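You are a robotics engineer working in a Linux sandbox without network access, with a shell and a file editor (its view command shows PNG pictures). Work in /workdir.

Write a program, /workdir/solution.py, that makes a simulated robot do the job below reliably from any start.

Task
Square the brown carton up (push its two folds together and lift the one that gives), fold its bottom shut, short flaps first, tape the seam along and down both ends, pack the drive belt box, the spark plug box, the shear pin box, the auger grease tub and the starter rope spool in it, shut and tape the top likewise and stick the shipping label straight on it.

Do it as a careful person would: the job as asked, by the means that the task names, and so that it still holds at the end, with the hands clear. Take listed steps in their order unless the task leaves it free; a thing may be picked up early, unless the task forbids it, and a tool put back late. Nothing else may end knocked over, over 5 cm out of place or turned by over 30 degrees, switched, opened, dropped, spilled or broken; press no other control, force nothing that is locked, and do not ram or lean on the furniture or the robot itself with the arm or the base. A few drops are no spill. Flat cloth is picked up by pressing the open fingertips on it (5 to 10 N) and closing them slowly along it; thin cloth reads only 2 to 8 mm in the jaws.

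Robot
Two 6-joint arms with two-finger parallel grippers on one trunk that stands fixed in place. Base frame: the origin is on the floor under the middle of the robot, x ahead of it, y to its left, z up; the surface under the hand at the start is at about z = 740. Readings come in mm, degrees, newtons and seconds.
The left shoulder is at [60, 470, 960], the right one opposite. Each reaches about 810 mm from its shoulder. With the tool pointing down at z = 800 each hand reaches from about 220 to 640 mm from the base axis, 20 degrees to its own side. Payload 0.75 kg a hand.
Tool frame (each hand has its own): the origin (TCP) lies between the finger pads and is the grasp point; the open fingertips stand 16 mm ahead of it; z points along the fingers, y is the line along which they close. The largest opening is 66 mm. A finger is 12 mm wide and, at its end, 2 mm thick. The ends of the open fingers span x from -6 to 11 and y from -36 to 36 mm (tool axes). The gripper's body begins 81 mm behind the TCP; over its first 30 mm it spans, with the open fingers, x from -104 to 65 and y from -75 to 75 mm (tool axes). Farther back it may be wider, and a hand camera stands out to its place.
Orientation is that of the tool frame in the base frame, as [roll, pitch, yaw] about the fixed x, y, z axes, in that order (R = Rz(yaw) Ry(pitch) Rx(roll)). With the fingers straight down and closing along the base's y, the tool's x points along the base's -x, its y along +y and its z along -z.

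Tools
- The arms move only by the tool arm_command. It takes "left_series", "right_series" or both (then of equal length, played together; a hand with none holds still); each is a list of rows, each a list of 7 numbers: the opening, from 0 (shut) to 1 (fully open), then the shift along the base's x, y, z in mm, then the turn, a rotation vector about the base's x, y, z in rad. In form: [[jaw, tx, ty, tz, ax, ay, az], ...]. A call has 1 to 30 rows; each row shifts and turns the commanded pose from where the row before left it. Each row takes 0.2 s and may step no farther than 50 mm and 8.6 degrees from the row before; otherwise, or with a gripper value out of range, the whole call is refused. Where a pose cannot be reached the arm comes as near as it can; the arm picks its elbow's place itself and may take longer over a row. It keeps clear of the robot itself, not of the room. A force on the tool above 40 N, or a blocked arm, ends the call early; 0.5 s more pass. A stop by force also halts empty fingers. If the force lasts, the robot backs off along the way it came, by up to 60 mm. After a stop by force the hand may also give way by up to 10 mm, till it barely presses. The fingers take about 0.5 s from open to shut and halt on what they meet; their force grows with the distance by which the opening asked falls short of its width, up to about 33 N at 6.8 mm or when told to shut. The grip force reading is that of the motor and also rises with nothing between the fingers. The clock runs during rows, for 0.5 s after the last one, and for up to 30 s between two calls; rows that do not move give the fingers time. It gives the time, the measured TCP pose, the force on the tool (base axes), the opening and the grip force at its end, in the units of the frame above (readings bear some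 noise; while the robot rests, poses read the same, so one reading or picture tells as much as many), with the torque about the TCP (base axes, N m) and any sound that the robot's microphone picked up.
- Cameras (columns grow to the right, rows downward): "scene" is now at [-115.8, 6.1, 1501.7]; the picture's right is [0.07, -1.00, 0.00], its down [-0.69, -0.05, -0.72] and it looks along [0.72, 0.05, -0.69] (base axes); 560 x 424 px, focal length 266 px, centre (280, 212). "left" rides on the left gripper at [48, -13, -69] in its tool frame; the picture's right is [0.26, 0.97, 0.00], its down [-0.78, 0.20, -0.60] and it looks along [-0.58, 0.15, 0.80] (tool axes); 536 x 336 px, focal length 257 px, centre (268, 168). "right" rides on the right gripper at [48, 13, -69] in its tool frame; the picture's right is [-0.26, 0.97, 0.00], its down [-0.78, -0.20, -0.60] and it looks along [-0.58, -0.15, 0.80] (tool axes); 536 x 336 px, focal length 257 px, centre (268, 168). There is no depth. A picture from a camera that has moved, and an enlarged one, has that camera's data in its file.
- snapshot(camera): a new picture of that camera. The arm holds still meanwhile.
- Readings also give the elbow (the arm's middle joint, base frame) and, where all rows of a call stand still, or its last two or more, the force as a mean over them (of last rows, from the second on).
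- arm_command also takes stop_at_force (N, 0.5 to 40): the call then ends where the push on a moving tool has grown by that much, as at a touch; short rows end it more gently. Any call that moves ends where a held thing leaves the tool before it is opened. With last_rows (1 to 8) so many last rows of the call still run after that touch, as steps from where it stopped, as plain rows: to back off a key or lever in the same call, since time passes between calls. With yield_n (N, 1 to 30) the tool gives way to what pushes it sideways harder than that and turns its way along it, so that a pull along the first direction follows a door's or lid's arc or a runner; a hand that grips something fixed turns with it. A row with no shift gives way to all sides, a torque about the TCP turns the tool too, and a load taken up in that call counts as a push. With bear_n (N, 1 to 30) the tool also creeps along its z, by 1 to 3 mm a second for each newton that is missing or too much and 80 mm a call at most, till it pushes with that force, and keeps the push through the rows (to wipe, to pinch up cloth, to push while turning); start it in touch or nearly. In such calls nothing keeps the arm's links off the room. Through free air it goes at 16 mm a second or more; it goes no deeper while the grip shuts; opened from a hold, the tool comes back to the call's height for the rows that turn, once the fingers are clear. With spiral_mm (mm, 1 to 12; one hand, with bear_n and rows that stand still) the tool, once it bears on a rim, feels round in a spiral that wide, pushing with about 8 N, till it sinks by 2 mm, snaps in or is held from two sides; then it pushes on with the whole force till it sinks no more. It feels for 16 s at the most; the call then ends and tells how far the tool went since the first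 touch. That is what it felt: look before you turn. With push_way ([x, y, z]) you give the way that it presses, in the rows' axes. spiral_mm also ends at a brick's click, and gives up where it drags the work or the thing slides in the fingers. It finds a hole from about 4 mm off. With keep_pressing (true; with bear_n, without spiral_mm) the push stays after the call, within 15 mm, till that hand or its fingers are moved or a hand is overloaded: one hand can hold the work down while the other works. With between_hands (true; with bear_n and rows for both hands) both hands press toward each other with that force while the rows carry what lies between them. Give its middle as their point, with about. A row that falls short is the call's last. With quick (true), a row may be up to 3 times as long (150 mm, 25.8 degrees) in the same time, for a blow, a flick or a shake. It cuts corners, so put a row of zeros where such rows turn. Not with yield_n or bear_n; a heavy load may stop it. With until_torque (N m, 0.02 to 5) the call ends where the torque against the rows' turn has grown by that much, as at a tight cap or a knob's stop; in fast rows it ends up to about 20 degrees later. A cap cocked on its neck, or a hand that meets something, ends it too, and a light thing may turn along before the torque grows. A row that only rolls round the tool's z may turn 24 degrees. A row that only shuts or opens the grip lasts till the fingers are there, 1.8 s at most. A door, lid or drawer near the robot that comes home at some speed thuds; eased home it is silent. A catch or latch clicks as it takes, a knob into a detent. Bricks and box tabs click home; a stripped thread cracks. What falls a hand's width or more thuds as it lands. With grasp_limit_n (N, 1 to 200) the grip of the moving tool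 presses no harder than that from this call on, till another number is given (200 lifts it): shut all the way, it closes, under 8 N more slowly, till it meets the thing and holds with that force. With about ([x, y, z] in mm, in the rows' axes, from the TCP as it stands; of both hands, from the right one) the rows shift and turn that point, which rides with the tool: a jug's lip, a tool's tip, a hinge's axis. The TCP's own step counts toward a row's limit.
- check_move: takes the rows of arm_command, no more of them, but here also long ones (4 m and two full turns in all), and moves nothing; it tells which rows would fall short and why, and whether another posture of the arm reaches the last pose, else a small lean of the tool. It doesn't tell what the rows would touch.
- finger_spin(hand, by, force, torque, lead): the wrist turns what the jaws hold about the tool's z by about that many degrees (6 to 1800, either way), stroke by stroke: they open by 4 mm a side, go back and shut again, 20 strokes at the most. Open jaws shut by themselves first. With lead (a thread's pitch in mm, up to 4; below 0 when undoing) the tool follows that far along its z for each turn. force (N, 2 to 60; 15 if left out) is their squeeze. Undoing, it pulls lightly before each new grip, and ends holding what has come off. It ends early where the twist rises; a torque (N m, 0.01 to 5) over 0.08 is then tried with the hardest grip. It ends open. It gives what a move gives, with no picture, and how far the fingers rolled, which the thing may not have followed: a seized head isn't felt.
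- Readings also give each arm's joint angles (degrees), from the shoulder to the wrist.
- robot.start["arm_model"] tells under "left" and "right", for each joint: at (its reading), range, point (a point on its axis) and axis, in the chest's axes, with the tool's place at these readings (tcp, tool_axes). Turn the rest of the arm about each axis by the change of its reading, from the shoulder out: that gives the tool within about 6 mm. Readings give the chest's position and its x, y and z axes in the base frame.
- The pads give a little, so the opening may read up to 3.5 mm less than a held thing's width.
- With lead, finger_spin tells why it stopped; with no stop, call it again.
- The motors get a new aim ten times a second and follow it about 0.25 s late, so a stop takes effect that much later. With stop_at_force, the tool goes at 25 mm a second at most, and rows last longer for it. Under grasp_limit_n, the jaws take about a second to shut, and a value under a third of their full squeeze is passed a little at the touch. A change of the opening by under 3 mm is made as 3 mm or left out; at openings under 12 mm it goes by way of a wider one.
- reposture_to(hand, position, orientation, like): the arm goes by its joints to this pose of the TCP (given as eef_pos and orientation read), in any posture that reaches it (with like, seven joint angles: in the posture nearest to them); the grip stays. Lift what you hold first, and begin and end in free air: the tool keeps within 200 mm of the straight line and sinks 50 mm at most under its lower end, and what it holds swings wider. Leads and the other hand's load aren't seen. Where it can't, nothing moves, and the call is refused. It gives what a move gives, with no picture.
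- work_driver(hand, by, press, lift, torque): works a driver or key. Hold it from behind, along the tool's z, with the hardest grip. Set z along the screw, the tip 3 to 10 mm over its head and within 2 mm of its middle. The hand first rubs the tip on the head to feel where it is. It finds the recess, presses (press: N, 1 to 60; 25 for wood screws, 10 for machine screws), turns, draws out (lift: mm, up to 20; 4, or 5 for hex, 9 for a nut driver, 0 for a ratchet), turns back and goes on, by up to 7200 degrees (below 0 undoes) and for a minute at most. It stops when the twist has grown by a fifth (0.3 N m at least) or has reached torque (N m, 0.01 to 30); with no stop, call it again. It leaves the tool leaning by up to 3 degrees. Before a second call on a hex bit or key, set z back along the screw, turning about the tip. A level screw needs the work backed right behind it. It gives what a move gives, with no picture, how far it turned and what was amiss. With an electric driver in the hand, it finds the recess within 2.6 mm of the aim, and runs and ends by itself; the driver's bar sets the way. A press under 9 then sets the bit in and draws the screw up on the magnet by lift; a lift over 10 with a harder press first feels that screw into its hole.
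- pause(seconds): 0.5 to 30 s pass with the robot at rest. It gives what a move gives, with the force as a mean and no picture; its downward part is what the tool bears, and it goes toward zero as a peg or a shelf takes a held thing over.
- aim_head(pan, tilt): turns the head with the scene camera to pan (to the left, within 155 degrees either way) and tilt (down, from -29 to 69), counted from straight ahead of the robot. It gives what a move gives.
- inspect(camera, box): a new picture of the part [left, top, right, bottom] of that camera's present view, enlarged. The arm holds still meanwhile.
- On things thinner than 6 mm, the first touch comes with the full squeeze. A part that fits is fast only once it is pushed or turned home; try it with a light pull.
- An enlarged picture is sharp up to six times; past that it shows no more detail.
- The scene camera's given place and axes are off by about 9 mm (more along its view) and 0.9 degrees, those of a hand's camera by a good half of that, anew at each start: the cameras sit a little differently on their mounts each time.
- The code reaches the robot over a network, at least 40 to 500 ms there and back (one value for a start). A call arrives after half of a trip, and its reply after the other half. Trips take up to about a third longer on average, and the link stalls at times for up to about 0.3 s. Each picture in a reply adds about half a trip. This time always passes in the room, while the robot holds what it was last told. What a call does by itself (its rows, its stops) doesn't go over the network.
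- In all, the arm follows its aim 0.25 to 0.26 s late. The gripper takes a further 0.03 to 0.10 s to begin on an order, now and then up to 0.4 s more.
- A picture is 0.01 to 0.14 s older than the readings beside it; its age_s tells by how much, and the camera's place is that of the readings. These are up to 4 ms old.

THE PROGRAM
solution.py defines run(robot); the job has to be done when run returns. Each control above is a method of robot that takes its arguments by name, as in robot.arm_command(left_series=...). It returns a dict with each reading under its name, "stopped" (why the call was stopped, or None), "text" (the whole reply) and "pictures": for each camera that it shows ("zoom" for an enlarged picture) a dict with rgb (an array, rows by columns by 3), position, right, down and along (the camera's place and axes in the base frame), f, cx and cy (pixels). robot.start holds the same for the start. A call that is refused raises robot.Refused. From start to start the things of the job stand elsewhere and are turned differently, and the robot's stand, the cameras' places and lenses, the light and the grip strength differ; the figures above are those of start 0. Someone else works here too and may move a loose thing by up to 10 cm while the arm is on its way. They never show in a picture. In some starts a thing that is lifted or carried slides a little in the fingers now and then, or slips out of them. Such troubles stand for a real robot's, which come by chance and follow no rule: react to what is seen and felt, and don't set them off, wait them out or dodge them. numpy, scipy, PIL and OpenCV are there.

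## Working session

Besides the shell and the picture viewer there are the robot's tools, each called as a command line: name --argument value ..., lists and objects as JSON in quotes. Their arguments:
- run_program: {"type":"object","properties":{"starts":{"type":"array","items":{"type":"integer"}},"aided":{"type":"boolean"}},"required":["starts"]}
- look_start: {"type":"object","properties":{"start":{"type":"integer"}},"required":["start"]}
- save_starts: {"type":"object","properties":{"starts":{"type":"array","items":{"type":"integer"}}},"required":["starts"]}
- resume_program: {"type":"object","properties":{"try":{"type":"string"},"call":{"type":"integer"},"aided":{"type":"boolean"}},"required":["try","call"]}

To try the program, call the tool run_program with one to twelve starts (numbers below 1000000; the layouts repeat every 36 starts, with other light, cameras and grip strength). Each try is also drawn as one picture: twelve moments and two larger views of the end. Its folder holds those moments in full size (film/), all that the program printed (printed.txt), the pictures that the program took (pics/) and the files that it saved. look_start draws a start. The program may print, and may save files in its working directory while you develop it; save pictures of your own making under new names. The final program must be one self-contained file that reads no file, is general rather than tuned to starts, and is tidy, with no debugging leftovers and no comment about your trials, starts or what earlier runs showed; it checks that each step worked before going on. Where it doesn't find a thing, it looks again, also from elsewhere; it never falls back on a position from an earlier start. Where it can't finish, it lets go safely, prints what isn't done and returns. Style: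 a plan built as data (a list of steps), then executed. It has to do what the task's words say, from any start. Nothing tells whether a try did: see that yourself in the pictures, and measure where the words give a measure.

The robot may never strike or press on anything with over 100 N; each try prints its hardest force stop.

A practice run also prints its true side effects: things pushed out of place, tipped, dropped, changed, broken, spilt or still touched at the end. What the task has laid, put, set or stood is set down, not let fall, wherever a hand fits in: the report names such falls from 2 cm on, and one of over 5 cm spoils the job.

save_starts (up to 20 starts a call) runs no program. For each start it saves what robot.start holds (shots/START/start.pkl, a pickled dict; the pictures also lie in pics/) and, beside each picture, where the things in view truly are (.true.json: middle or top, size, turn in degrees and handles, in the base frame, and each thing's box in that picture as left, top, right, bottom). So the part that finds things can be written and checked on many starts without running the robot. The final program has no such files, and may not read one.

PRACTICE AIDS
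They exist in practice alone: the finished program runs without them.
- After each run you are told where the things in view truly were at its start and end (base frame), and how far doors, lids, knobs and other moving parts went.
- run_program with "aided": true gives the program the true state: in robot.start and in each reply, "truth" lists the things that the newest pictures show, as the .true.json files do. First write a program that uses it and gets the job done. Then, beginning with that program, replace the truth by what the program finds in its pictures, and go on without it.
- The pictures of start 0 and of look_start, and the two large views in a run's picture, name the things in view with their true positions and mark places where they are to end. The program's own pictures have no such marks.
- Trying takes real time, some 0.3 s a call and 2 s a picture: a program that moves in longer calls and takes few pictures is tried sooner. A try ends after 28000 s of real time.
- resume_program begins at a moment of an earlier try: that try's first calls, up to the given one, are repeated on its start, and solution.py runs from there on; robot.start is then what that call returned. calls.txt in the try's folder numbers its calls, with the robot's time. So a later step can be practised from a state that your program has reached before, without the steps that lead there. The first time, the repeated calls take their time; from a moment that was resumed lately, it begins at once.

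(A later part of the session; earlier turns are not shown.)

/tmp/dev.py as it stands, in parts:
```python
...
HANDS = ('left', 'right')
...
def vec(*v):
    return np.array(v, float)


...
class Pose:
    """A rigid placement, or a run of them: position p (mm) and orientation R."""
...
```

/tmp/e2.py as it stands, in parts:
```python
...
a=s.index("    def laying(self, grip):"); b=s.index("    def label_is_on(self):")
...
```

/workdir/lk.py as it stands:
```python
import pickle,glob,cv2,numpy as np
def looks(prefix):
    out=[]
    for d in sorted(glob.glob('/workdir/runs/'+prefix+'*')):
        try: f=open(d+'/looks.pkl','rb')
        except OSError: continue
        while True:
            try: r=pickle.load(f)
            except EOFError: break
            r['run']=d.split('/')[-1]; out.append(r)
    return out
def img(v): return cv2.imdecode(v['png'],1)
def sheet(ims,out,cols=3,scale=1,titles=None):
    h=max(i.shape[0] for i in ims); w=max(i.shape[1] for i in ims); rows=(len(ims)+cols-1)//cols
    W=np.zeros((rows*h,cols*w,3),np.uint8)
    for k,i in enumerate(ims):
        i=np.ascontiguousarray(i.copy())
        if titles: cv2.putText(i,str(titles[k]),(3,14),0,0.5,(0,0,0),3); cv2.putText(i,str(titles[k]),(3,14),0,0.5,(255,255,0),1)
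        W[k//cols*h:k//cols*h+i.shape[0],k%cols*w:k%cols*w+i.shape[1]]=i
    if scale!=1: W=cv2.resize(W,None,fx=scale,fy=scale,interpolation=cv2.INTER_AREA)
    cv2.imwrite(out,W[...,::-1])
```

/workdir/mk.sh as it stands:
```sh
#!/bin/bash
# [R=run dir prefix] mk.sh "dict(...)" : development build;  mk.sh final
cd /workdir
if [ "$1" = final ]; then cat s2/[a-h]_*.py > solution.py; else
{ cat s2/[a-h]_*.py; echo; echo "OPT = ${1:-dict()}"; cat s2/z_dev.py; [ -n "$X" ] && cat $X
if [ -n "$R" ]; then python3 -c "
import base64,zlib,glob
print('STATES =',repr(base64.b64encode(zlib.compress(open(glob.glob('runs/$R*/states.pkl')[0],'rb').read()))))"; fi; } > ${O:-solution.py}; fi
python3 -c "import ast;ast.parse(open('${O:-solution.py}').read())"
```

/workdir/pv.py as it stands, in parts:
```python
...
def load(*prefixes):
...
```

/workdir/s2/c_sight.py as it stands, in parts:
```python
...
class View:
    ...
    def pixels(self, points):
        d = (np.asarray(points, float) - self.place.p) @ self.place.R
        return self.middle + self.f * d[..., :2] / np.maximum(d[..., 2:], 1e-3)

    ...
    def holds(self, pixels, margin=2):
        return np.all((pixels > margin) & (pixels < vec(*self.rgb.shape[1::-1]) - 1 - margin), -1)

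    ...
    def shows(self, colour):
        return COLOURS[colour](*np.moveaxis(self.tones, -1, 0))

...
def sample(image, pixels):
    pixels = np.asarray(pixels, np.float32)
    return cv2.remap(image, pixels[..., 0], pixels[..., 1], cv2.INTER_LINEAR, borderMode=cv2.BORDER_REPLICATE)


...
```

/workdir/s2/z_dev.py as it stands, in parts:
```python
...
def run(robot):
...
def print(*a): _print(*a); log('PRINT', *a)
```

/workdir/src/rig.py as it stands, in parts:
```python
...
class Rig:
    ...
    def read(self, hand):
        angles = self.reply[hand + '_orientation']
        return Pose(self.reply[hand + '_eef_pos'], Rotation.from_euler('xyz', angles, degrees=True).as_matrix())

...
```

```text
truly, at the start (base frame, mm): brown carton middle [351.0, -41.0, 742.0], turned -92.0 degrees; drive belt box middle [525.0, 167.0, 753.0], turned -12.0 degrees; brown carton inside top [306.0, -40.0, 818.0], turned -92.0 degrees; spark plug box middle [422.0, 324.0, 752.0], turned -43.0 degrees; shear pin box middle [408.0, 175.0, 754.0], turned -139.0 degrees; auger grease tub middle [280.0, 129.0, 758.0], turned 131.0 degrees; starter rope spool middle [618.0, 287.0, 755.0], turned 146.0 degrees; shipping label middle [645.0, -336.0, 815.0], turned -121.0 degrees; brown carton back wall middle [347.0, -191.0, 751.0], turned to 178.0 degrees (shut 90.0, open 0.0); brown carton left wall middle [352.0, -6.0, 748.0], turned to 2.0 degrees (shut 90.0, open 0.0); brown carton front bottom flap middle [262.0, -39.0, 742.0], turned to 0.0 degrees (shut 90.0, open 0.0); brown carton left bottom flap middle [267.0, -4.0, 748.0], turned to 0.0 degrees (shut 90.0, open 0.0); brown carton back bottom flap middle [258.0, -189.0, 751.0], turned to 0.0 degrees (shut 90.0, open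 0.0); brown carton front top flap middle [440.0, -44.0, 742.0], turned to 0.0 degrees (shut 90.0, open 0.0); brown carton left top flap middle [437.0, -9.0, 748.0], turned to 0.0 degrees (shut 90.0, open 0.0); brown carton back top flap middle [436.0, -194.0, 751.0], turned to 0.0 degrees (shut 90.0, open 0.0)
truly, at the end (base frame, mm): brown carton middle [372.0, 114.0, 742.0], turned -91.0 degrees; drive belt box middle [431.0, 429.0, 753.0], turned -6.0 degrees; brown carton inside top [327.0, 114.0, 818.0], turned -91.0 degrees; spark plug box middle [429.0, 544.0, 752.0], turned 13.0 degrees; shear pin box middle [295.0, 543.0, 754.0], turned -159.0 degrees; auger grease tub middle [580.0, 427.0, 758.0], turned -174.0 degrees; starter rope spool middle [564.0, 543.0, 755.0], turned 173.0 degrees; shipping label middle [645.0, -336.0, 815.0], turned -121.0 degrees; red tape gun middle [417.0, -419.0, 769.0], turned 16.0 degrees; brown carton left wall middle [372.0, 149.0, 748.0], turned to 2.0 degrees (shut 90.0, open 0.0); brown carton left bottom flap middle [287.0, 150.0, 748.0], turned to 0.0 degrees (shut 90.0, open 0.0); label feeder middle [667.0, -350.0, 777.0], turned -121.0 degrees; brown carton left top flap middle [457.0, 148.0, 748.0], turned to 0.0 degrees (shut 90.0, open 0.0); brown carton front bottom flap middle [283.0, 115.0, 742.0], turned to 0.1 degrees (shut 90.0, open 0.0)
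truly, parts that move: brown carton back wall turns from 90 (shut) to 0 (open) degrees: 178 at the start, 178 to 178 on the way, 178 at the end; brown carton left wall turns from 90 (shut) to 0 (open) degrees: 2 at the start, 2 to 2 on the way, 2 at the end; brown carton front bottom flap turns from 90 (shut) to 0 (open) degrees: 0 at the start, 0 to 0.1 on the way, 0.1 at the end; brown carton left bottom flap turns from 90 (shut) to 0 (open) degrees: 0 at the start, 0 to 0 on the way, 0 at the end; brown carton back bottom flap turns from 90 (shut) to 0 (open) degrees: 0 at the start, 0 to 0 on the way, 0 at the end; brown carton front top flap turns from 90 (shut) to 0 (open) degrees: 0 at the start, 0 to 0 on the way, 0 at the end; brown carton left top flap turns from 90 (shut) to 0 (open) degrees: 0 at the start, 0 to 0 on the way, 0 at the end; brown carton back top flap turns from 90 (shut) to 0 (open) degrees: 0 at the start, 0 to 0 on the way, 0 at the end
Trouble as I make room for the carton: the drive belt box seems to have been moved.

start 171: the program ran to its end; ended at 284 s after 186 calls; force stops 0; side effects: none; picture: runs/098_start171/film.png
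truly, at the start (base frame, mm): brown carton middle [402.0, -13.0, 742.0], turned -113.0 degrees; drive belt box middle [593.0, 304.0, 753.0], turned -73.0 degrees; brown carton inside top [361.0, 4.0, 818.0], turned -113.0 degrees; spark plug box middle [321.0, 209.0, 752.0], turned 85.0 degrees; shear pin box middle [629.0, 83.0, 754.0], turned -69.0 degrees; auger grease tub middle [594.0, -106.0, 758.0], turned 19.0 degrees; starter rope spool middle [429.0, 282.0, 755.0], turned 9.0 degrees; shipping label middle [559.0, -314.0, 815.0], turned -66.0 degrees; brown carton back wall middle [344.0, -151.0, 751.0], turned to 178.0 degrees (shut 90.0, open 0.0); brown carton back bottom flap middle [262.0, -117.0, 751.0], turned to 0.0 degrees (shut 90.0, open 0.0); brown carton back top flap middle [426.0, -186.0, 751.0], turned to 0.0 degrees (shut 90.0, open 0.0); brown carton front bottom flap middle [320.0, 21.0, 742.0], turned to 0.0 degrees (shut 90.0, open 0.0); brown carton left wall middle [416.0, 19.0, 748.0], turned to 2.0 degrees (shut 90.0, open 0.0); brown carton left bottom flap middle [337.0, 52.0, 748.0], turned to 0.0 degrees (shut 90.0, open 0.0); brown carton front top flap middle [484.0, -48.0, 742.0], turned to 0.0 degrees (shut 90.0, open 0.0); brown carton left top flap middle [494.0, -14.0, 748.0], turned to 0.0 degrees (shut 90.0, open 0.0)
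truly, at the end (base frame, mm): brown carton middle [366.0, 115.0, 742.0], turned -89.0 degrees; drive belt box middle [426.0, 543.0, 753.0], turned 12.0 degrees; brown carton inside top [321.0, 114.0, 818.0], turned -89.0 degrees; spark plug box middle [589.0, 543.0, 752.0], turned -172.0 degrees; shear pin box middle [427.0, 431.0, 754.0], turned 174.0 degrees; auger grease tub middle [319.0, 454.0, 758.0], turned 96.0 degrees; starter rope spool middle [291.0, 548.0, 755.0], turned 47.0 degrees; shipping label middle [559.0, -314.0, 815.0], turned -66.0 degrees; red tape gun middle [437.0, -505.0, 769.0], turned 16.0 degrees; label feeder middle [583.0, -303.0, 777.0], turned -66.0 degrees; brown carton left wall middle [365.0, 150.0, 748.0], turned to 2.0 degrees (shut 90.0, open 0.0); brown carton left bottom flap middle [280.0, 148.0, 748.0], turned to 0.2 degrees (shut 90.0, open 0.0); brown carton left top flap middle [450.0, 151.0, 748.0], turned to 0.0 degrees (shut 90.0, open 0.0)
truly, parts that move: brown carton back wall turns from 90 (shut) to 0 (open) degrees: 178 at the start, 178 to 178 on the way, 178 at the end; brown carton back bottom flap turns from 90 (shut) to 0 (open) degrees: 0 at the start, 0 to 0 on the way, 0 at the end; brown carton back top flap turns from 90 (shut) to 0 (open) degrees: 0 at the start, 0 to 0 on the way, 0 at the end; brown carton front bottom flap turns from 90 (shut) to 0 (open) degrees: 0 at the start, 0 to 0.1 on the way, 0.1 at the end; brown carton left wall turns from 90 (shut) to 0 (open) degrees: 2 at the start, 2 to 2 on the way, 2 at the end; brown carton left bottom flap turns from 90 (shut) to 0 (open) degrees: 0 at the start, 0 to 0.2 on the way, 0.2 at the end; brown carton front top flap turns from 90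 (shut) to 0 (open) degrees: 0 at the start, 0 to 0.1 on the way, 0.1 at the end; brown carton left top flap turns from 90 (shut) to 0 (open) degrees: 0 at the start, 0 to 0 on the way, 0 at the end
Trouble as I make room for the carton: the jaws have missed the spark plug box.

start 172: the program ran to its end; ended at 219 s after 133 calls; force stops 0; side effects: none; picture: runs/098_start172/film.png
truly, at the start (base frame, mm): brown carton middle [442.0, 9.0, 742.0], turned -81.0 degrees; drive belt box middle [613.0, 302.0, 753.0], turned 86.0 degrees; brown carton inside top [398.0, 2.0, 818.0], turned -81.0 degrees; spark plug box middle [356.0, 289.0, 752.0], turned -67.0 degrees; shear pin box middle [232.0, 370.0, 754.0], turned -44.0 degrees; auger grease tub middle [458.0, 248.0, 758.0], turned 145.0 degrees; starter rope spool middle [435.0, 365.0, 755.0], turned 161.0 degrees; shipping label middle [474.0, -314.0, 815.0], turned -86.0 degrees; brown carton back bottom flap middle [377.0, -153.0, 751.0], turned to 0.0 degrees (shut 90.0, open 0.0); brown carton front bottom flap middle [354.0, -5.0, 742.0], turned to 0.0 degrees (shut 90.0, open 0.0); brown carton left bottom flap middle [353.0, 31.0, 748.0], turned to 0.0 degrees (shut 90.0, open 0.0); brown carton back wall middle [464.0, -140.0, 751.0], turned to 178.0 degrees (shut 90.0, open 0.0); brown carton left wall middle [437.0, 43.0, 748.0], turned to 2.0 degrees (shut 90.0, open 0.0); brown carton back top flap middle [552.0, -126.0, 751.0], turned to 0.0 degrees (shut 90.0, open 0.0); brown carton front top flap middle [530.0, 22.0, 742.0], turned to 0.0 degrees (shut 90.0, open 0.0); brown carton left top flap middle [521.0, 56.0, 748.0], turned to 0.0 degrees (shut 90.0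, open 0.0)
truly, at the end (base frame, mm): brown carton middle [374.0, 115.0, 742.0], turned -90.0 degrees; drive belt box middle [577.0, 543.0, 753.0], turned -171.0 degrees; brown carton inside top [329.0, 115.0, 818.0], turned -90.0 degrees; spark plug box middle [295.0, 545.0, 752.0], turned 17.0 degrees; shear pin box middle [427.0, 543.0, 754.0], turned 10.0 degrees; auger grease tub middle [474.0, 450.0, 758.0], turned -173.0 degrees; starter rope spool middle [435.0, 365.0, 755.0], turned 161.0 degrees; shipping label middle [474.0, -314.0, 815.0], turned -86.0 degrees; red tape gun middle [469.0, -474.0, 769.0], turned 1.0 degrees; label feeder middle [500.0, -312.0, 777.0], turned -86.0 degrees; brown carton left wall middle [374.0, 150.0, 748.0], turned to 2.0 degrees (shut 90.0, open 0.0); brown carton left bottom flap middle [289.0, 150.0, 748.0], turned to 0.0 degrees (shut 90.0, open 0.0); brown carton left top flap middle [459.0, 150.0, 748.0], turned to 0.0 degrees (shut 90.0, open 0.0); brown carton front bottom flap middle [285.0, 115.0, 742.0], turned to 0.2 degrees (shut 90.0, open 0.0)
truly, parts that move: brown carton back bottom flap turns from 90 (shut) to 0 (open) degrees: 0 at the start, 0 to 0 on the way, 0 at the end; brown carton front bottom flap turns from 90 (shut) to 0 (open) degrees: 0 at the start, 0 to 0.2 on the way, 0.2 at the end; brown carton left bottom flap turns from 90 (shut) to 0 (open) degrees: 0 at the start, 0 to 0 on the way, 0 at the end; brown carton back wall turns from 90 (shut) to 0 (open) degrees: 178 at the start, 178 to 178 on the way, 178 at the end; brown carton left wall turns from 90 (shut) to 0 (open) degrees: 2 at the start, 2 to 2 on the way, 2 at the end; brown carton back top flap turns from 90 (shut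) to 0 (open) degrees: 0 at the start, 0 to 0 on the way, 0 at the end; brown carton front top flap turns from 90 (shut) to 0 (open) degrees: 0 at the start, 0 to 0 on the way, 0 at the end; brown carton left top flap turns from 90 (shut) to 0 (open) degrees: 0 at the start, 0 to 0 on the way, 0 at the end
Trouble as I make room for the carton: the auger grease tub seems to have been moved.

start 173: the program ran to its end; ended at 237 s after 143 calls; force stops 0; side effects: none; picture: runs/098_start173/film.png
truly, at the start (base frame, mm): brown carton middle [385.0, -47.0, 742.0], turned -71.0 degrees; drive belt box middle [589.0, 135.0, 753.0], turned -164.0 degrees; brown carton inside top [342.0, -62.0, 818.0], turned -71.0 degrees; spark plug box middle [311.0, 331.0, 752.0], turned -145.0 degrees; shear pin box middle [362.0, 189.0, 754.0], turned -124.0 degrees; auger grease tub middle [470.0, 240.0, 758.0], turned 97.0 degrees; starter rope spool middle [574.0, -25.0, 755.0], turned 66.0 degrees; shipping label middle [551.0, -355.0, 815.0], turned -100.0 degrees; brown carton back bottom flap middle [349.0, -218.0, 751.0], turned to 0.0 degrees (shut 90.0, open 0.0); brown carton front bottom flap middle [301.0, -76.0, 742.0], turned to 0.0 degrees (shut 90.0, open 0.0); brown carton back wall middle [433.0, -189.0, 751.0], turned to 178.0 degrees (shut 90.0, open 0.0); brown carton left bottom flap middle [293.0, -41.0, 748.0], turned to 0.0 degrees (shut 90.0, open 0.0); brown carton left wall middle [373.0, -14.0, 748.0], turned to 2.0 degrees (shut 90.0, open 0.0); brown carton left top flap middle [454.0, 13.0, 748.0], turned to 0.0 degrees (shut 90.0, open 0.0); brown carton back top flap middle [517.0, -161.0, 751.0], turned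 to 0.0 degrees (shut 90.0, open 0.0); brown carton front top flap middle [469.0, -19.0, 742.0], turned to 0.0 degrees (shut 90.0, open 0.0)
truly, at the end (base frame, mm): brown carton middle [369.0, 114.0, 742.0], turned -88.0 degrees; drive belt box middle [431.0, 428.0, 753.0], turned -6.0 degrees; brown carton inside top [324.0, 112.0, 818.0], turned -88.0 degrees; spark plug box middle [430.0, 544.0, 752.0], turned -169.0 degrees; shear pin box middle [293.0, 545.0, 754.0], turned 18.0 degrees; auger grease tub middle [553.0, 544.0, 758.0], turned 126.0 degrees; starter rope spool middle [289.0, 431.0, 755.0], turned -83.0 degrees; shipping label middle [551.0, -355.0, 815.0], turned -100.0 degrees; red tape gun middle [403.0, -542.0, 769.0], turned 10.0 degrees; label feeder middle [576.0, -359.0, 777.0], turned -100.0 degrees; brown carton left wall middle [368.0, 149.0, 748.0], turned to 2.0 degrees (shut 90.0, open 0.0); brown carton left top flap middle [452.0, 152.0, 748.0], turned to 0.0 degrees (shut 90.0, open 0.0); brown carton left bottom flap middle [283.0, 145.0, 748.0], turned to 0.0 degrees (shut 90.0, open 0.0)
truly, parts that move: brown carton back bottom flap turns from 90 (shut) to 0 (open) degrees: 0 at the start, 0 to 0 on the way, 0 at the end; brown carton front bottom flap turns from 90 (shut) to 0 (open) degrees: 0 at the start, 0 to 0.2 on the way, 0.2 at the end; brown carton back wall turns from 90 (shut) to 0 (open) degrees: 178 at the start, 178 to 178 on the way, 178 at the end; brown carton left bottom flap turns from 90 (shut) to 0 (open) degrees: 0 at the start, 0 to 0 on the way, 0 at the end; brown carton left wall turns from 90 (shut) to 0 (open) degrees: 2 at the start, 2 to 2 on the way, 2 at the end; brown carton left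 top flap turns from 90 (shut) to 0 (open) degrees: 0 at the start, 0 to 0 on the way, 0 at the end; brown carton back top flap turns from 90 (shut) to 0 (open) degrees: 0 at the start, 0 to 0 on the way, 0 at the end; brown carton front top flap turns from 90 (shut) to 0 (open) degrees: 0 at the start, 0 to 0 on the way, 0 at the end

start 175: the program ran to its end; ended at 187 s after 120 calls; force stops 0; side effects: none; picture: runs/098_start175/film.png
truly, at the start (base frame, mm): drive belt box middle [596.0, 231.0, 753.0], turned 85.0 degrees; brown carton inside top [335.0, -70.0, 818.0], turned -2.0 degrees; spark plug box middle [263.0, 361.0, 752.0], turned -37.0 degrees; shear pin box middle [247.0, 209.0, 754.0], turned -67.0 degrees; auger grease tub middle [434.0, 257.0, 758.0], turned -63.0 degrees; starter rope spool middle [428.0, 355.0, 755.0], turned 158.0 degrees; shipping label middle [508.0, -265.0, 815.0], turned -77.0 degrees; brown carton left bottom flap middle [299.0, -109.0, 748.0], turned to 0.0 degrees (shut 90.0, open 0.0); brown carton left wall middle [301.0, -24.0, 748.0], turned to 2.0 degrees (shut 90.0, open 0.0); brown carton front bottom flap middle [334.0, -114.0, 742.0], turned to 0.0 degrees (shut 90.0, open 0.0); brown carton left top flap middle [304.0, 61.0, 748.0], turned to 0.0 degrees (shut 90.0, open 0.0); brown carton front top flap middle [339.0, 64.0, 742.0], turned to 0.0 degrees (shut 90.0, open 0.0); brown carton back wall middle [486.0, -30.0, 751.0], turned to 178.0 degrees (shut 90.0, open 0.0); brown carton back bottom flap middle [483.0, -119.0, 751.0], turned to 0.0 degrees (shut 90.0, open 0.0); brown carton back top flap middle [489.0, 59.0, 751.0], turned to 0.0 degrees (shut 90.0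, open 0.0); label feeder middle [533.0, -259.0, 777.0], turned -77.0 degrees
truly, at the end (base frame, mm): brown carton middle [367.0, 115.0, 742.0], turned -89.0 degrees; drive belt box middle [558.0, 547.0, 753.0], turned -171.0 degrees; brown carton inside top [322.0, 115.0, 818.0], turned -89.0 degrees; spark plug box middle [263.0, 361.0, 752.0], turned -37.0 degrees; shear pin box middle [316.0, 544.0, 754.0], turned 15.0 degrees; auger grease tub middle [425.0, 547.0, 758.0], turned -32.0 degrees; starter rope spool middle [428.0, 355.0, 755.0], turned 158.0 degrees; shipping label middle [508.0, -265.0, 815.0], turned -77.0 degrees; red tape gun middle [434.0, -466.0, 769.0], turned 4.0 degrees; label feeder middle [533.0, -259.0, 777.0], turned -77.0 degrees; brown carton left wall middle [366.0, 150.0, 748.0], turned to 2.0 degrees (shut 90.0, open 0.0); brown carton left bottom flap middle [281.0, 149.0, 748.0], turned to 0.0 degrees (shut 90.0, open 0.0); brown carton left top flap middle [451.0, 151.0, 748.0], turned to 0.2 degrees (shut 90.0, open 0.0)
truly, parts that move: brown carton left bottom flap turns from 90 (shut) to 0 (open) degrees: 0 at the start, 0 to 0 on the way, 0 at the end; brown carton left wall turns from 90 (shut) to 0 (open) degrees: 2 at the start, 2 to 2 on the way, 2 at the end; brown carton front bottom flap turns from 90 (shut) to 0 (open) degrees: 0 at the start, 0 to 0.2 on the way, 0.2 at the end; brown carton left top flap turns from 90 (shut) to 0 (open) degrees: 0 at the start, 0 to 0.4 on the way, 0.2 at the end; brown carton front top flap turns from 90 (shut) to 0 (open) degrees: 0 at the start, 0 to 0 on the way, 0 at the end; brown carton back wall turns from 90 (shut) to 0 (open) degrees: 178 at the start, 178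 to 178 on the way, 178 at the end; brown carton back bottom flap turns from 90 (shut) to 0 (open) degrees: 0 at the start, 0 to 0.6 on the way, 0.3 at the end; brown carton back top flap turns from 90 (shut) to 0 (open) degrees: 0 at the start, 0 to 0 on the way, 0 at the end

start 176: the program ran to its end; ended at 213 s after 126 calls; force stops 0; side effects: none; picture: runs/098_start176/film.png
truly, at the start (base frame, mm): brown carton middle [419.0, 74.0, 742.0], turned -78.0 degrees; drive belt box middle [540.0, 347.0, 753.0], turned 165.0 degrees; brown carton inside top [376.0, 64.0, 818.0], turned -78.0 degrees; spark plug box middle [261.0, 371.0, 752.0], turned 17.0 degrees; shear pin box middle [270.0, 267.0, 754.0], turned 174.0 degrees; auger grease tub middle [283.0, 198.0, 758.0], turned -79.0 degrees; starter rope spool middle [562.0, 153.0, 755.0], turned -74.0 degrees; shipping label middle [460.0, -314.0, 815.0], turned -80.0 degrees; brown carton back bottom flap middle [364.0, -92.0, 751.0], turned to 0.0 degrees (shut 90.0, open 0.0); brown carton back wall middle [451.0, -73.0, 751.0], turned to 178.0 degrees (shut 90.0, open 0.0); brown carton front bottom flap middle [332.0, 55.0, 742.0], turned to 0.0 degrees (shut 90.0, open 0.0); brown carton left bottom flap middle [329.0, 90.0, 748.0], turned to 0.0 degrees (shut 90.0, open 0.0); brown carton left wall middle [412.0, 108.0, 748.0], turned to 2.0 degrees (shut 90.0, open 0.0); brown carton back top flap middle [538.0, -54.0, 751.0], turned to 0.0 degrees (shut 90.0, open 0.0); brown carton front top flap middle [506.0, 93.0, 742.0], turned to 0.0 degrees (shut 90.0, open 0.0); brown carton left top flap middle [495.0, 126.0, 748.0], turned to 0.0 degrees (shut 90.0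, open 0.0)
truly, at the end (base frame, mm): brown carton middle [370.0, 118.0, 742.0], turned -89.0 degrees; drive belt box middle [471.0, 388.0, 753.0], turned 164.0 degrees; brown carton inside top [325.0, 118.0, 818.0], turned -89.0 degrees; spark plug box middle [261.0, 371.0, 752.0], turned 17.0 degrees; shear pin box middle [422.0, 549.0, 754.0], turned -168.0 degrees; auger grease tub middle [545.0, 549.0, 758.0], turned -10.0 degrees; starter rope spool middle [299.0, 546.0, 755.0], turned 103.0 degrees; shipping label middle [460.0, -314.0, 815.0], turned -80.0 degrees; red tape gun middle [398.0, -513.0, 769.0], turned 22.0 degrees; label feeder middle [486.0, -310.0, 777.0], turned -80.0 degrees; brown carton left wall middle [369.0, 154.0, 748.0], turned to 2.0 degrees (shut 90.0, open 0.0); brown carton left bottom flap middle [284.0, 152.0, 748.0], turned to 0.0 degrees (shut 90.0, open 0.0); brown carton left top flap middle [454.0, 155.0, 748.0], turned to 0.0 degrees (shut 90.0, open 0.0)
truly, parts that move: brown carton back bottom flap turns from 90 (shut) to 0 (open) degrees: 0 at the start, 0 to 0 on the way, 0 at the end; brown carton back wall turns from 90 (shut) to 0 (open) degrees: 178 at the start, 178 to 178 on the way, 178 at the end; brown carton front bottom flap turns from 90 (shut) to 0 (open) degrees: 0 at the start, 0 to 0.1 on the way, 0.1 at the end; brown carton left bottom flap turns from 90 (shut) to 0 (open) degrees: 0 at the start, 0 to 0 on the way, 0 at the end; brown carton left wall turns from 90 (shut) to 0 (open) degrees: 2 at the start, 2 to 2 on the way, 2 at the end; brown carton back top flap turns from 90 (shut) to 0 (open) degrees: 0 at the start, 0 to 0 on the way, 0 at the end; brown carton front top flap turns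 from 90 (shut) to 0 (open) degrees: 0 at the start, 0 to 0 on the way, 0 at the end; brown carton left top flap turns from 90 (shut) to 0 (open) degrees: 0 at the start, 0 to 0 on the way, 0 at the end
Trouble as I make room for the carton: the jaws have missed the drive belt box.

start 177: the program ran to its end; ended at 293 s after 176 calls; force stops 0; side effects: none; picture: runs/098_start177/film.png
truly, at the start (base frame, mm): drive belt box middle [637.0, 226.0, 753.0], turned -25.0 degrees; brown carton inside top [317.0, -26.0, 818.0], turned -94.0 degrees; spark plug box middle [531.0, 76.0, 752.0], turned 99.0 degrees; shear pin box middle [322.0, 157.0, 754.0], turned 86.0 degrees; auger grease tub middle [604.0, -40.0, 758.0], turned 20.0 degrees; starter rope spool middle [400.0, 287.0, 755.0], turned -13.0 degrees; shipping label middle [570.0, -353.0, 815.0], turned -92.0 degrees; brown carton back wall middle [350.0, -179.0, 751.0], turned to 178.0 degrees (shut 90.0, open 0.0); brown carton back bottom flap middle [261.0, -173.0, 751.0], turned to 0.0 degrees (shut 90.0, open 0.0); brown carton left wall middle [364.0, 5.0, 748.0], turned to 2.0 degrees (shut 90.0, open 0.0); brown carton front bottom flap middle [273.0, -23.0, 742.0], turned to 0.0 degrees (shut 90.0, open 0.0); brown carton back top flap middle [438.0, -186.0, 751.0], turned to 0.0 degrees (shut 90.0, open 0.0); brown carton left bottom flap middle [279.0, 12.0, 748.0], turned to 0.0 degrees (shut 90.0, open 0.0); brown carton front top flap middle [450.0, -36.0, 742.0], turned to 0.0 degrees (shut 90.0, open 0.0); brown carton left top flap middle [448.0, -1.0, 748.0], turned to 0.0 degrees (shut 90.0, open 0.0); label feeder middle [596.0, -354.0, 777.0],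 turned -92.0 degrees
truly, at the end (base frame, mm): brown carton middle [370.0, 121.0, 742.0], turned -88.0 degrees; drive belt box middle [565.0, 548.0, 753.0], turned 9.0 degrees; brown carton inside top [326.0, 119.0, 818.0], turned -88.0 degrees; spark plug box middle [428.0, 455.0, 752.0], turned -2.0 degrees; shear pin box middle [306.0, 544.0, 754.0], turned -163.0 degrees; auger grease tub middle [546.0, 431.0, 758.0], turned 77.0 degrees; starter rope spool middle [429.0, 545.0, 755.0], turned 19.0 degrees; shipping label middle [570.0, -353.0, 815.0], turned -92.0 degrees; red tape gun middle [474.0, -562.0, 769.0], turned 5.0 degrees; label feeder middle [596.0, -354.0, 777.0], turned -92.0 degrees; brown carton left wall middle [369.0, 156.0, 748.0], turned to 2.0 degrees (shut 90.0, open 0.0); brown carton left bottom flap middle [284.0, 152.0, 748.0], turned to 0.1 degrees (shut 90.0, open 0.0); brown carton left top flap middle [454.0, 160.0, 748.0], turned to 0.0 degrees (shut 90.0, open 0.0); brown carton front bottom flap middle [282.0, 117.0, 742.0], turned to 0.2 degrees (shut 90.0, open 0.0); brown carton front top flap middle [459.0, 125.0, 742.0], turned to 0.0 degrees (shut 90.0, open 0.0)
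truly, parts that move: brown carton back wall turns from 90 (shut) to 0 (open) degrees: 178 at the start, 178 to 178 on the way, 178 at the end; brown carton back bottom flap turns from 90 (shut) to 0 (open) degrees: 0 at the start, 0 to 0 on the way, 0 at the end; brown carton left wall turns from 90 (shut) to 0 (open) degrees: 2 at the start, 2 to 2 on the way, 2 at the end; brown carton front bottom flap turns from 90 (shut) to 0 (open) degrees: 0 at the start, 0 to 0.2 on the way, 0.2 at the end; brown carton back top flap turns from 90 (shut) to 0 (open) degrees: 0 at the start, 0 to 0 on the way, 0 at the end; brown carton left bottom flap turns from 90 (shut) to 0 (open) degrees: 0 at the start, 0 to 0.1 on the way, 0.1 at the end; brown carton front top flap turns from 90 (shut) to 0 (open) degrees: 0 at the start, 0 to 0 on the way, 0 at the end; brown carton left top flap turns from 90 (shut) to 0 (open) degrees: 0 at the start, 0 to 0 on the way, 0 at the end

start 178: the program ran to its end; ended at 267 s after 179 calls; force stops 0; side effects: none; picture: runs/098_start178/film.png
truly, at the start (base frame, mm): drive belt box middle [572.0, -156.0, 753.0], turned -109.0 degrees; brown carton inside top [291.0, 36.0, 818.0], turned -81.0 degrees; spark plug box middle [510.0, 172.0, 752.0], turned -34.0 degrees; shear pin box middle [578.0, 28.0, 754.0], turned 19.0 degrees; auger grease tub middle [292.0, 214.0, 758.0], turned 110.0 degrees; starter rope spool middle [336.0, 323.0, 755.0], turned 145.0 degrees; shipping label middle [610.0, -383.0, 815.0], turned -80.0 degrees; brown carton back wall middle [359.0, -104.0, 751.0], turned to 178.0 degrees (shut 90.0, open 0.0); brown carton back top flap middle [446.0, -90.0, 751.0],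 turned to 0.0 degrees (shut 90.0, open 0.0); brown carton back bottom flap middle [271.0, -119.0, 751.0], turned to 0.0 degrees (shut 90.0, open 0.0); brown carton left wall middle [329.0, 78.0, 748.0], turned to 2.0 degrees (shut 90.0, open 0.0); brown carton left bottom flap middle [245.0, 65.0, 748.0], turned to 0.0 degrees (shut 90.0, open 0.0); brown carton left top flap middle [413.0, 92.0, 748.0], turned to 0.0 degrees (shut 90.0, open 0.0); brown carton front top flap middle [423.0, 58.0, 742.0], turned to 0.0 degrees (shut 90.0, open 0.0); brown carton front bottom flap middle [247.0, 29.0, 742.0], turned to 0.0 degrees (shut 90.0, open 0.0); red tape gun middle [376.0, -452.0, 769.0], turned 24.0 degrees
truly, at the end (base frame, mm): brown carton middle [362.0, 117.0, 742.0], turned -87.0 degrees; drive belt box middle [570.0, 432.0, 753.0], turned -5.0 degrees; brown carton inside top [317.0, 115.0, 818.0], turned -87.0 degrees; spark plug box middle [301.0, 544.0, 752.0], turned 17.0 degrees; shear pin box middle [419.0, 429.0, 754.0], turned 178.0 degrees; auger grease tub middle [528.0, 546.0, 758.0], turned 151.0 degrees; starter rope spool middle [423.0, 546.0, 755.0], turned 177.0 degrees; shipping label middle [610.0, -383.0, 815.0], turned -80.0 degrees; red tape gun middle [376.0, -452.0, 769.0], turned 24.0 degrees; label feeder middle [635.0, -378.0, 777.0], turned -80.0 degrees; brown carton left wall middle [360.0, 152.0, 748.0], turned to 2.0 degrees (shut 90.0, open 0.0); brown carton left top flap middle [445.0, 156.0, 748.0], turned to 0.0 degrees (shut 90.0, open 0.0); brown carton left bottom flap middle [275.0, 148.0, 748.0], turned to 0.0 degrees (shut 90.0, open 0.0)
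truly, parts that move: brown carton back wall turns from 90 (shut) to 0 (open) degrees: 178 at the start, 178 to 178 on the way, 178 at the end; brown carton back top flap turns from 90 (shut) to 0 (open) degrees: 0 at the start, 0 to 0 on the way, 0 at the end; brown carton back bottom flap turns from 90 (shut) to 0 (open) degrees: 0 at the start, 0 to 0 on the way, 0 at the end; brown carton left wall turns from 90 (shut) to 0 (open) degrees: 2 at the start, 2 to 2 on the way, 2 at the end; brown carton left bottom flap turns from 90 (shut) to 0 (open) degrees: 0 at the start, 0 to 0 on the way, 0 at the end; brown carton left top flap turns from 90 (shut) to 0 (open) degrees: 0 at the start, 0 to 0 on the way, 0 at the end; brown carton front top flap turns from 90 (shut) to 0 (open) degrees: 0 at the start, 0 to 0 on the way, 0 at the end; brown carton front bottom flap turns from 90 (shut) to 0 (open) degrees: 0 at the start, 0 to 0.2 on the way, 0.2 at the end

start 179: the program ran to its end; ended at 326 s after 169 calls; force stops 0; side effects: none; picture: runs/098_start179/film.png
truly, at the start (base frame, mm): brown carton middle [420.0, -80.0, 742.0], turned -90.0 degrees; drive belt box middle [580.0, 174.0, 753.0], turned -174.0 degrees; brown carton inside top [375.0, -80.0, 818.0], turned -90.0 degrees; spark plug box middle [293.0, 197.0, 752.0], turned 8.0 degrees; shear pin box middle [373.0, 73.0, 754.0], turned 25.0 degrees; auger grease tub middle [609.0, -118.0, 758.0], turned -69.0 degrees; starter rope spool middle [542.0, 256.0, 755.0], turned 88.0 degrees; shipping label middle [565.0, -425.0, 815.0], turned -90.0 degrees; brown carton back wall middle [420.0, -230.0, 751.0], turned to 178.0 degrees (shut 90.0, open 0.0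); brown carton back top flap middle [509.0, -230.0, 751.0], turned to 0.0 degrees (shut 90.0, open 0.0); brown carton back bottom flap middle [331.0, -230.0, 751.0], turned to 0.0 degrees (shut 90.0, open 0.0); brown carton left bottom flap middle [335.0, -45.0, 748.0], turned to 0.0 degrees (shut 90.0, open 0.0); brown carton front top flap middle [509.0, -80.0, 742.0], turned to 0.0 degrees (shut 90.0, open 0.0); brown carton left wall middle [420.0, -45.0, 748.0], turned to 2.0 degrees (shut 90.0, open 0.0); label feeder middle [591.0, -425.0, 777.0], turned -90.0 degrees; brown carton left top flap middle [505.0, -45.0, 748.0], turned to 0.0 degrees (shut 90.0, open 0.0)
truly, at the end (base frame, mm): brown carton middle [374.0, 121.0, 742.0], turned -89.0 degrees; drive belt box middle [304.0, 520.0, 753.0], turned 12.0 degrees; brown carton inside top [330.0, 120.0, 818.0], turned -89.0 degrees; spark plug box middle [543.0, 548.0, 752.0], turned 9.0 degrees; shear pin box middle [426.0, 431.0, 754.0], turned -5.0 degrees; auger grease tub middle [545.0, 457.0, 758.0], turned 6.0 degrees; starter rope spool middle [427.0, 548.0, 755.0], turned 119.0 degrees; shipping label middle [565.0, -425.0, 815.0], turned -90.0 degrees; red tape gun middle [424.0, -566.0, 769.0], turned 10.0 degrees; label feeder middle [591.0, -425.0, 777.0], turned -90.0 degrees; brown carton left wall middle [374.0, 156.0, 748.0], turned to 2.0 degrees (shut 90.0, open 0.0); brown carton left bottom flap middle [289.0, 154.0, 748.0], turned to 0.1 degrees (shut 90.0, open 0.0); brown carton left top flap middle [458.0, 158.0, 748.0], turned to 0.0 degrees (shut 90.0, open 0.0); brown carton front bottom flap middle [286.0, 119.0, 742.0], turned to 0.2 degrees (shut 90.0, open 0.0)
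truly, parts that move: brown carton back wall turns from 90 (shut) to 0 (open) degrees: 178 at the start, 178 to 178 on the way, 178 at the end; brown carton back top flap turns from 90 (shut) to 0 (open) degrees: 0 at the start, 0 to 0 on the way, 0 at the end; brown carton back bottom flap turns from 90 (shut) to 0 (open) degrees: 0 at the start, 0 to 0 on the way, 0 at the end; brown carton left bottom flap turns from 90 (shut) to 0 (open) degrees: 0 at the start, 0 to 0.1 on the way, 0.1 at the end; brown carton front top flap turns from 90 (shut) to 0 (open) degrees: 0 at the start, 0 to 0 on the way, -0 at the end; brown carton left wall turns from 90 (shut) to 0 (open) degrees: 2 at the start, 2 to 2 on the way, 2 at the end; brown carton left top flap turns from 90 (shut) to 0 (open) degrees: 0 at the start, 0 to 0 on the way, 0 at the end; brown carton right bottom flap turns from 90 (shut) to 0 (open) degrees: -0 at the start, -0 to 0.1 on the way, 0.1 at the end
```

```bash
cd /workdir; grep -E "shear pin|PRINT|^==|calibrate #" runs/098_start162/log.txt | cut -c1-200 | head -50
```

```text
== 0 calibrate the arms and cameras #0 t0 real 0
   calibrate #37 22.2s  [array([-0.6,  0.3, -0.5,  1.1,  1.7, -3.4]), array([-0.1, -0.2,  0. ,  1. ,  0.5,  2. ])] [ -2.6  13.7 -13.6  -0.2  -0.2   0.2] bench 242 -760 790 612 wood [array([521.,  14.,
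== 1 look over the bench #37 t68 real 147
   find #67 1.6s  q -1.00 0.37 -1.00 0.38 -0.47 -1.00 0.37 -1.00 0.38 -0.46 0.05 0.37 0.38 -0.47 0.60 shear pin box 218 43 754 90 err 0 -4 0 8 
== 2 make room for the carton #67 t119 real 217
   find #113 1.5s  q -1.00 0.37 -1.00 0.38 -0.50 0.38 0.38 -0.55 -1.00 0.37 -1.00 0.38 -0.54 0.03 0.45 0.38 -0.49 0.61 shear pin box 218 45 754 94 err 0 -2 0 12 
   find #162 1.9s  q -1.00 0.37 -1.00 0.38 -0.48 0.38 0.38 -0.56 -1.00 0.37 -1.00 0.38 -0.51 0.02 0.34 0.38 -0.44 0.61 shear pin box 217 45 754 83 err -1 -2 0 1 
   find #210 1.8s  q -1.00 0.37 -1.00 0.38 -0.40 0.38 0.38 -0.48 -1.00 0.37 -1.00 0.38 -0.48 0.05 0.32 0.38 -0.48 0.61 shear pin box 217 45 754 87 err -1 -2 0 5 
   find #269 1.9s  q -1.00 0.37 -1.00 0.38 -0.43 0.38 0.38 -0.50 -1.00 0.37 -1.00 0.38 -0.53 0.10 0.38 -0.44 0.46 0.38 -1.00 0.60 shear pin box 218 46 754 88 err 0 -1 0 6 
   find #316 1.5s  q -1.00 0.37 -1.00 0.38 -0.43 0.38 0.38 -0.54 -1.00 0.37 -1.00 0.38 -0.57 0.07 0.34 0.38 -0.42 0.59 shear pin box 218 47 754 86 err 0 0 0 4 
PRINT Trouble as I make room for the carton: no good can be reached.
   find #353 1.9s  q -1.00 0.37 -1.00 0.38 -1.00 0.38 0.38 -0.51 -1.00 0.37 -1.00 0.38 -0.54 0.08 0.38 -0.45 0.48 0.38 -0.52 0.58 shear pin box 219 45 754 94 err 1 -2 0 12 
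   check_place #355 0.1s STUCK Good shear pin box 219 45 754 94 err 1 -2 0 12
PRINT Trouble as I make room for the carton: the shear pin box seems to have been moved.
   find #389 1.8s  q -1.00 0.37 -1.00 0.38 -1.00 0.38 0.38 -0.51 -1.00 0.37 -1.00 0.38 -0.59 0.02 0.34 0.38 -0.41 0.58 shear pin box 218 45 754 86 err 0 -2 0 4 
PRINT Trouble as I make room for the carton: no good can be reached.
   find #422 1.7s  q -1.00 0.37 -1.00 0.38 -0.47 0.38 0.38 -0.51 -1.00 0.37 -1.00 0.38 -0.52 0.04 0.39 0.38 -0.51 0.61 shear pin box 219 45 754 88 err 1 -2 0 6 
   check_place #424 0.1s STUCK Good shear pin box 219 45 754 88 err 1 -2 0 6
PRINT Trouble as I make room for the carton: the shear pin box seems to have been moved.
   find #463 2.0s  q -1.00 0.37 -1.00 0.38 -0.50 0.38 0.38 -0.48 -1.00 0.37 -1.00 0.38 -0.51 0.09 0.38 -0.56 0.44 0.38 -0.51 0.58 shear pin box 217 46 754 82 err -1 -1 0 0 
PRINT Trouble as I make room for the carton: no good can be reached.
   find #500 2.1s  q -1.00 0.37 -1.00 0.38 -0.53 0.38 0.38 -0.40 -1.00 0.37 -1.00 0.38 -0.44 0.09 0.38 -0.38 0.51 0.38 -0.51 0.64 shear pin box 218 44 754 90 err 0 -3 0 8 
PRINT Trouble as I make room for the carton: no good can be reached.
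   find #533 1.6s  q -1.00 0.37 -1.00 0.38 -0.47 0.38 0.38 -0.50 -1.00 0.37 -1.00 0.38 -0.47 0.06 0.44 0.38 -0.57 0.63 shear pin box 218 44 754 84 err 0 -3 0 2 
   check_place #536 0.0s  Good shear pin box 218 44 754 84 err 0 -3 0 2
   find #551 0.1s  q 0.86 -1.00 -1.00 shear pin box 316 428 754 -6 err -4 -1 0 0 
== 3 draw the flat carton into reach #551 t930 real 1327
```

```bash
cd /workdir; for s in 169 171 176 167; do echo "--- $s"; grep -B9 -A12 "PRINT Trouble" runs/098_start$s/log.txt | grep -vE "find #.*(tape gun|label)" | sed 's/||.*//' | cut -c1-150 | grep -E "check_place|PRINT|\|l .* w|find #" | cut -c1-110 | head -19; done
```

```text
--- 169
  #84 |l 535 236 823 e 2 0 -1 F -7 4 0 w66 
   check_place #85 0.1s  Good auger grease tub 534 237 758 0 err 4 -6 0 0
  #86 |l 532 240 782 e -2 3 -2 F 2 0 2 w66 
  #87 |l 535 235 783 e 2 -2 -1 F -7 4 2 w66 
  #88 |l 533 237 783 e -1 0 -1 F 8 -4 -2 w66 
  #89 |l 530 236 747 e -3 -1 -2 F -3 2 2 w66 
  #90 |l 533 238 747 e 0 1 -2 F 0 0 -3 w66 
  #91 |l 536 237 750 e 3 -1 3 F 4 -2 -2 w0 
  #92 |l 536 237 751 e 0 0 0 F -3 2 0 w66 
PRINT Trouble as I make room for the carton: the jaws have missed the auger grease tub.
  #93 |l 539 237 841 e 3 0 0 F -1 2 -4 w66 
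  #94 |r 361 -445 1023 e 5 -1 -1 F -3 0 -1 w66 |l 354 443 1025 e -3 -1 1 F 5 -1 1 w66 
   find #98 0.0s  q 0.91 -1.00 -1.00 drive belt box 513 409 753 18 err 7 -4 0 0 
   find #98 0.0s  q 0.85 -1.00 -1.00 spark plug box 453 545 752 11 err 8 -4 0 1 
   find #98 0.0s  q 0.85 -1.00 -1.00 shear pin box 320 548 754 18 err 9 -3 0 1 
   find #98 0.1s  q 0.69 0.69 -1.00 auger grease tub 569 148 758 0 err 3 -6 0 0 
   find #98 0.2s  q 0.88 -1.00 -1.00 starter rope spool 377 462 755 0 err 4 -6 0 0 
  #99 |l 566 154 826 e 4 1 1 F -6 4 1 w66 
  #100 |l 561 154 823 e -1 1 -1 F 7 -5 -3 w66 
--- 171
   find #82 0.1s  q 0.37 0.89 -1.00 shear pin box 631 85 754 110 err 2 2 0 -2 
   find #82 0.1s  q -1.00 0.69 0.71 auger grease tub 595 -104 758 0 err 1 2 0 0 
   find #82 0.1s  q 0.91 -0.64 0.00 starter rope spool 289 549 755 0 err -2 1 0 0 
  #83 |l 323 211 824 e 0 0 0 F 1 0 1 w55 
   check_place #84 0.1s  Good spark plug box 323 211 752 84 err 2 2 0 0
  #85 |l 322 210 783 e -1 -1 -1 F 0 -1 2 w55 
  #86 |l 325 212 748 e 2 1 -1 F 1 1 1 w55 
  #87 |l 324 213 745 e -1 1 -2 F 1 -1 1 w0 
  #88 |l 324 214 745 e 0 0 0 F 0 0 1 w55 
PRINT Trouble as I make room for the carton: the jaws have missed the spark plug box.
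  #89 |l 325 209 838 e 1 -4 3 F -1 1 -3 w55 
  #90 |l 356 445 1025 e 0 1 1 F 1 -1 -3 w55 
   find #94 0.1s  q 0.97 -1.00 -1.00 drive belt box 427 547 753 12 err 1 4 0 0 
   find #94 0.1s  q 0.73 0.68 -1.00 spark plug box 274 143 752 83 err 3 1 0 0 
   find #94 0.1s  q 0.37 0.89 -1.00 shear pin box 631 85 754 110 err 2 2 0 -2 
   find #94 0.1s  q -1.00 0.69 0.71 auger grease tub 595 -104 758 0 err 1 2 0 0 
   find #94 0.1s  q 0.91 -0.62 0.00 starter rope spool 289 549 755 0 err -2 1 0 0 
  #95 |l 275 141 825 e 1 -1 1 F -2 3 0 w55 
   check_place #96 0.1s  Good spark plug box 274 143 752 83 err 3 1 0 0
--- 176
  #44 |l 543 345 820 e 0 2 -4 F -6 2 0 w66 
  #45 |l 543 342 825 e 0 -2 1 F 7 -2 -1 w66 
   check_place #46 0.1s  Good drive belt box 543 344 753 164 err 3 -3 0 0
  #47 |l 543 342 783 e 0 -1 -1 F 2 0 2 w66 
  #48 |l 543 346 749 e 0 2 0 F 2 -1 2 w66 
  #49 |l 542 347 748 e -1 1 -1 F 0 0 2 w0 
  #50 |l 542 347 747 e 0 1 0 F 0 0 1 w66 
PRINT Trouble as I make room for the carton: the jaws have missed the drive belt box.
  #51 |l 546 347 843 e 4 0 6 F -1 0 -3 w66 
  #52 |r 359 -443 1026 e 2 1 2 F 2 0 -2 w66 |l 355 443 1022 e -2 -1 -2 F 4 -1 2 w66 
   find #56 0.0s  q 0.96 -1.00 -1.00 drive belt box 474 384 753 163 err 3 -4 0 -1 
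   find #56 0.0s  q 0.74 -1.00 -1.00 spark plug box 264 370 752 18 err 3 -1 0 2 
   find #56 0.1s  q 0.75 0.68 -1.00 shear pin box 272 265 754 -6 err 2 -2 0 0 
   find #56 0.1s  q 0.92 0.91 -1.00 auger grease tub 282 194 758 0 err -1 -4 0 0 
   find #56 0.1s  q 0.86 0.85 -1.00 starter rope spool 559 148 755 0 err -3 -5 0 0 
  #57 |l 270 270 824 e -2 1 0 F 1 -1 2 w66 
   check_place #58 0.1s  Good shear pin box 272 265 754 -6 err 2 -2 0 0
--- 167
  #47 |l 265 215 785 e -1 3 1 F 0 0 2 w66 
  #48 |l 265 211 783 e 0 -1 -1 F -2 3 2 w66 
  #49 |l 267 213 751 e 1 1 2 F 0 -1 2 w66 
  #50 |l 267 213 750 e 0 0 -1 F 0 -1 7 w47 
  #51 |l 266 210 805 e 0 -2 1 F -1 1 0 w0 
  #52 |l 266 209 891 e 0 -1 -4 F 1 -1 -3 w0 
  #53 |l 265 214 807 e -1 2 3 F 0 -1 1 w0 
  #54 |l 266 211 803 e 0 -1 -1 F -2 2 2 w0 
PRINT Trouble as I make room for the carton: the drive belt box has slipped out.
  #55 |l 267 211 892 e 1 0 -1 F 0 -1 -3 w0 
  #56 |r 357 -441 1020 e 0 3 -4 F -1 0 0 w66 |l 355 444 1025 e -2 0 1 F 1 0 -3 w0 
   find #62 0.1s  q 0.68 0.42 -1.00 drive belt box 234 253 753 86 err 4 2 0 0 
   find #62 0.1s  q 0.77 0.75 -1.00 spark plug box 407 169 752 41 err 7 5 0 -2 
   find #62 0.1s  q 0.86 0.87 -1.00 shear pin box 544 175 754 74 err 6 6 0 1 
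   find #62 0.0s  q -1.00 0.80 -1.00 auger grease tub 598 14 758 0 err 7 7 0 0 
   find #62 0.1s  q 0.87 -1.00 -1.00 starter rope spool 444 375 755 0 err -1 3 0 0 
  #63 |l 246 254 827 e 2 2 1 F 0 0 2 w66 
   check_place #64 0.1s  Good drive belt box 234 253 753 86 err 4 2 0 0
```

```bash
cd /workdir; cat > _t.py <<'E'
import pickle,cv2,numpy as np,os,subprocess
os.environ['O']='/tmp/dev_t.py'; subprocess.run(['./mk.sh']); g={'__name__':'sol'}; exec(open('/tmp/dev_t.py').read(),g); globals().update({k:v for k,v in g.items() if k[0]!='_' and k!='print'})
def recs(f):
    with open(f,'rb') as h:
        while True:
            try: yield pickle.load(h)
            except EOFError: return
def mkview(d):
    v=object.__new__(View); v.rgb=cv2.imdecode(d['png'],1); v.wood=d['wood']; v.known={}; v.f=d['f']; v.middle=d['middle']; v.place=Pose(*d['place']); v.given=Pose(*d['given']); return v
if __name__=='__main__':
  tiles=[]
  for r in recs('runs/098_start162/looks.pkl'):
    if r['kind'] in('find_everything','check_place'):
        for d in r['views']:
            if d['cam'] in HANDS:
                v=mkview(d); px=v.pixels(vec(218,47,760))
                if v.holds(px) and len(tiles)<8:
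                    c=cv2.getRectSubPix(v.rgb,(120,120),tuple(map(float,px))); m=cv2.getRectSubPix(np.uint8(v.shows('blue'))*255,(120,120),tuple(map(float,px)))
                    t=sample(v.tones,v.pixels(np.array([[218+a,47+b,768] for a in(-15,0,15) for b in (-25,25)]))[None])[0]
                    print(d['n'],r['kind'],np.round(100*t).astype(int).tolist())
                    tiles.append(cv2.resize(np.vstack([c,np.dstack([m]*3)]),None,fx=1.6,fy=1.6))
  cv2.imwrite('/tmp/a.png',np.hstack(tiles)[...,::-1])
E
cp _t.py lk.py; python3 _t.py
```

```text
46 find_everything [[27, -14, -27], [17, -17, -34], [26, -14, -26], [18, -18, -35], [-10, -11, -29], [-10, -26, -53]]
53 find_everything [[28, -14, -26], [21, -16, -34], [27, -14, -26], [15, -19, -37], [-12, -11, -31], [-14, -28, -53]]
56 find_everything [[23, -11, -23], [22, -12, -25], [6, -19, -39], [3, -21, -41], [-3, -8, -26], [-14, -25, -50]]
59 find_everything [[11, -18, -35], [7, -20, -42], [-5, -27, -51], [-7, -26, -52], [-5, -11, -30], [-22, -34, -58]]
63 find_everything [[28, -14, -26], [22, -16, -33], [29, -13, -26], [20, -18, -35], [-13, -11, -31], [-9, -26, -53]]
66 find_everything [[-106, -1, -7], [-30, -38, -65], [-20, -38, -63], [-33, -46, -70], [-8, -11, -32], [-37, -51, -72]]
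69 check_place [[-115, -2, -12], [-127, -3, -9], [7, -23, -47], [13, -21, -44], [7, -6, -23], [1, -25, -50]]
355 check_place [[10, -20, -39], [-41, -44, -71], [-23, -33, -59], [-19, -31, -58], [-39, -13, -40], [13, -19, -40]]
```

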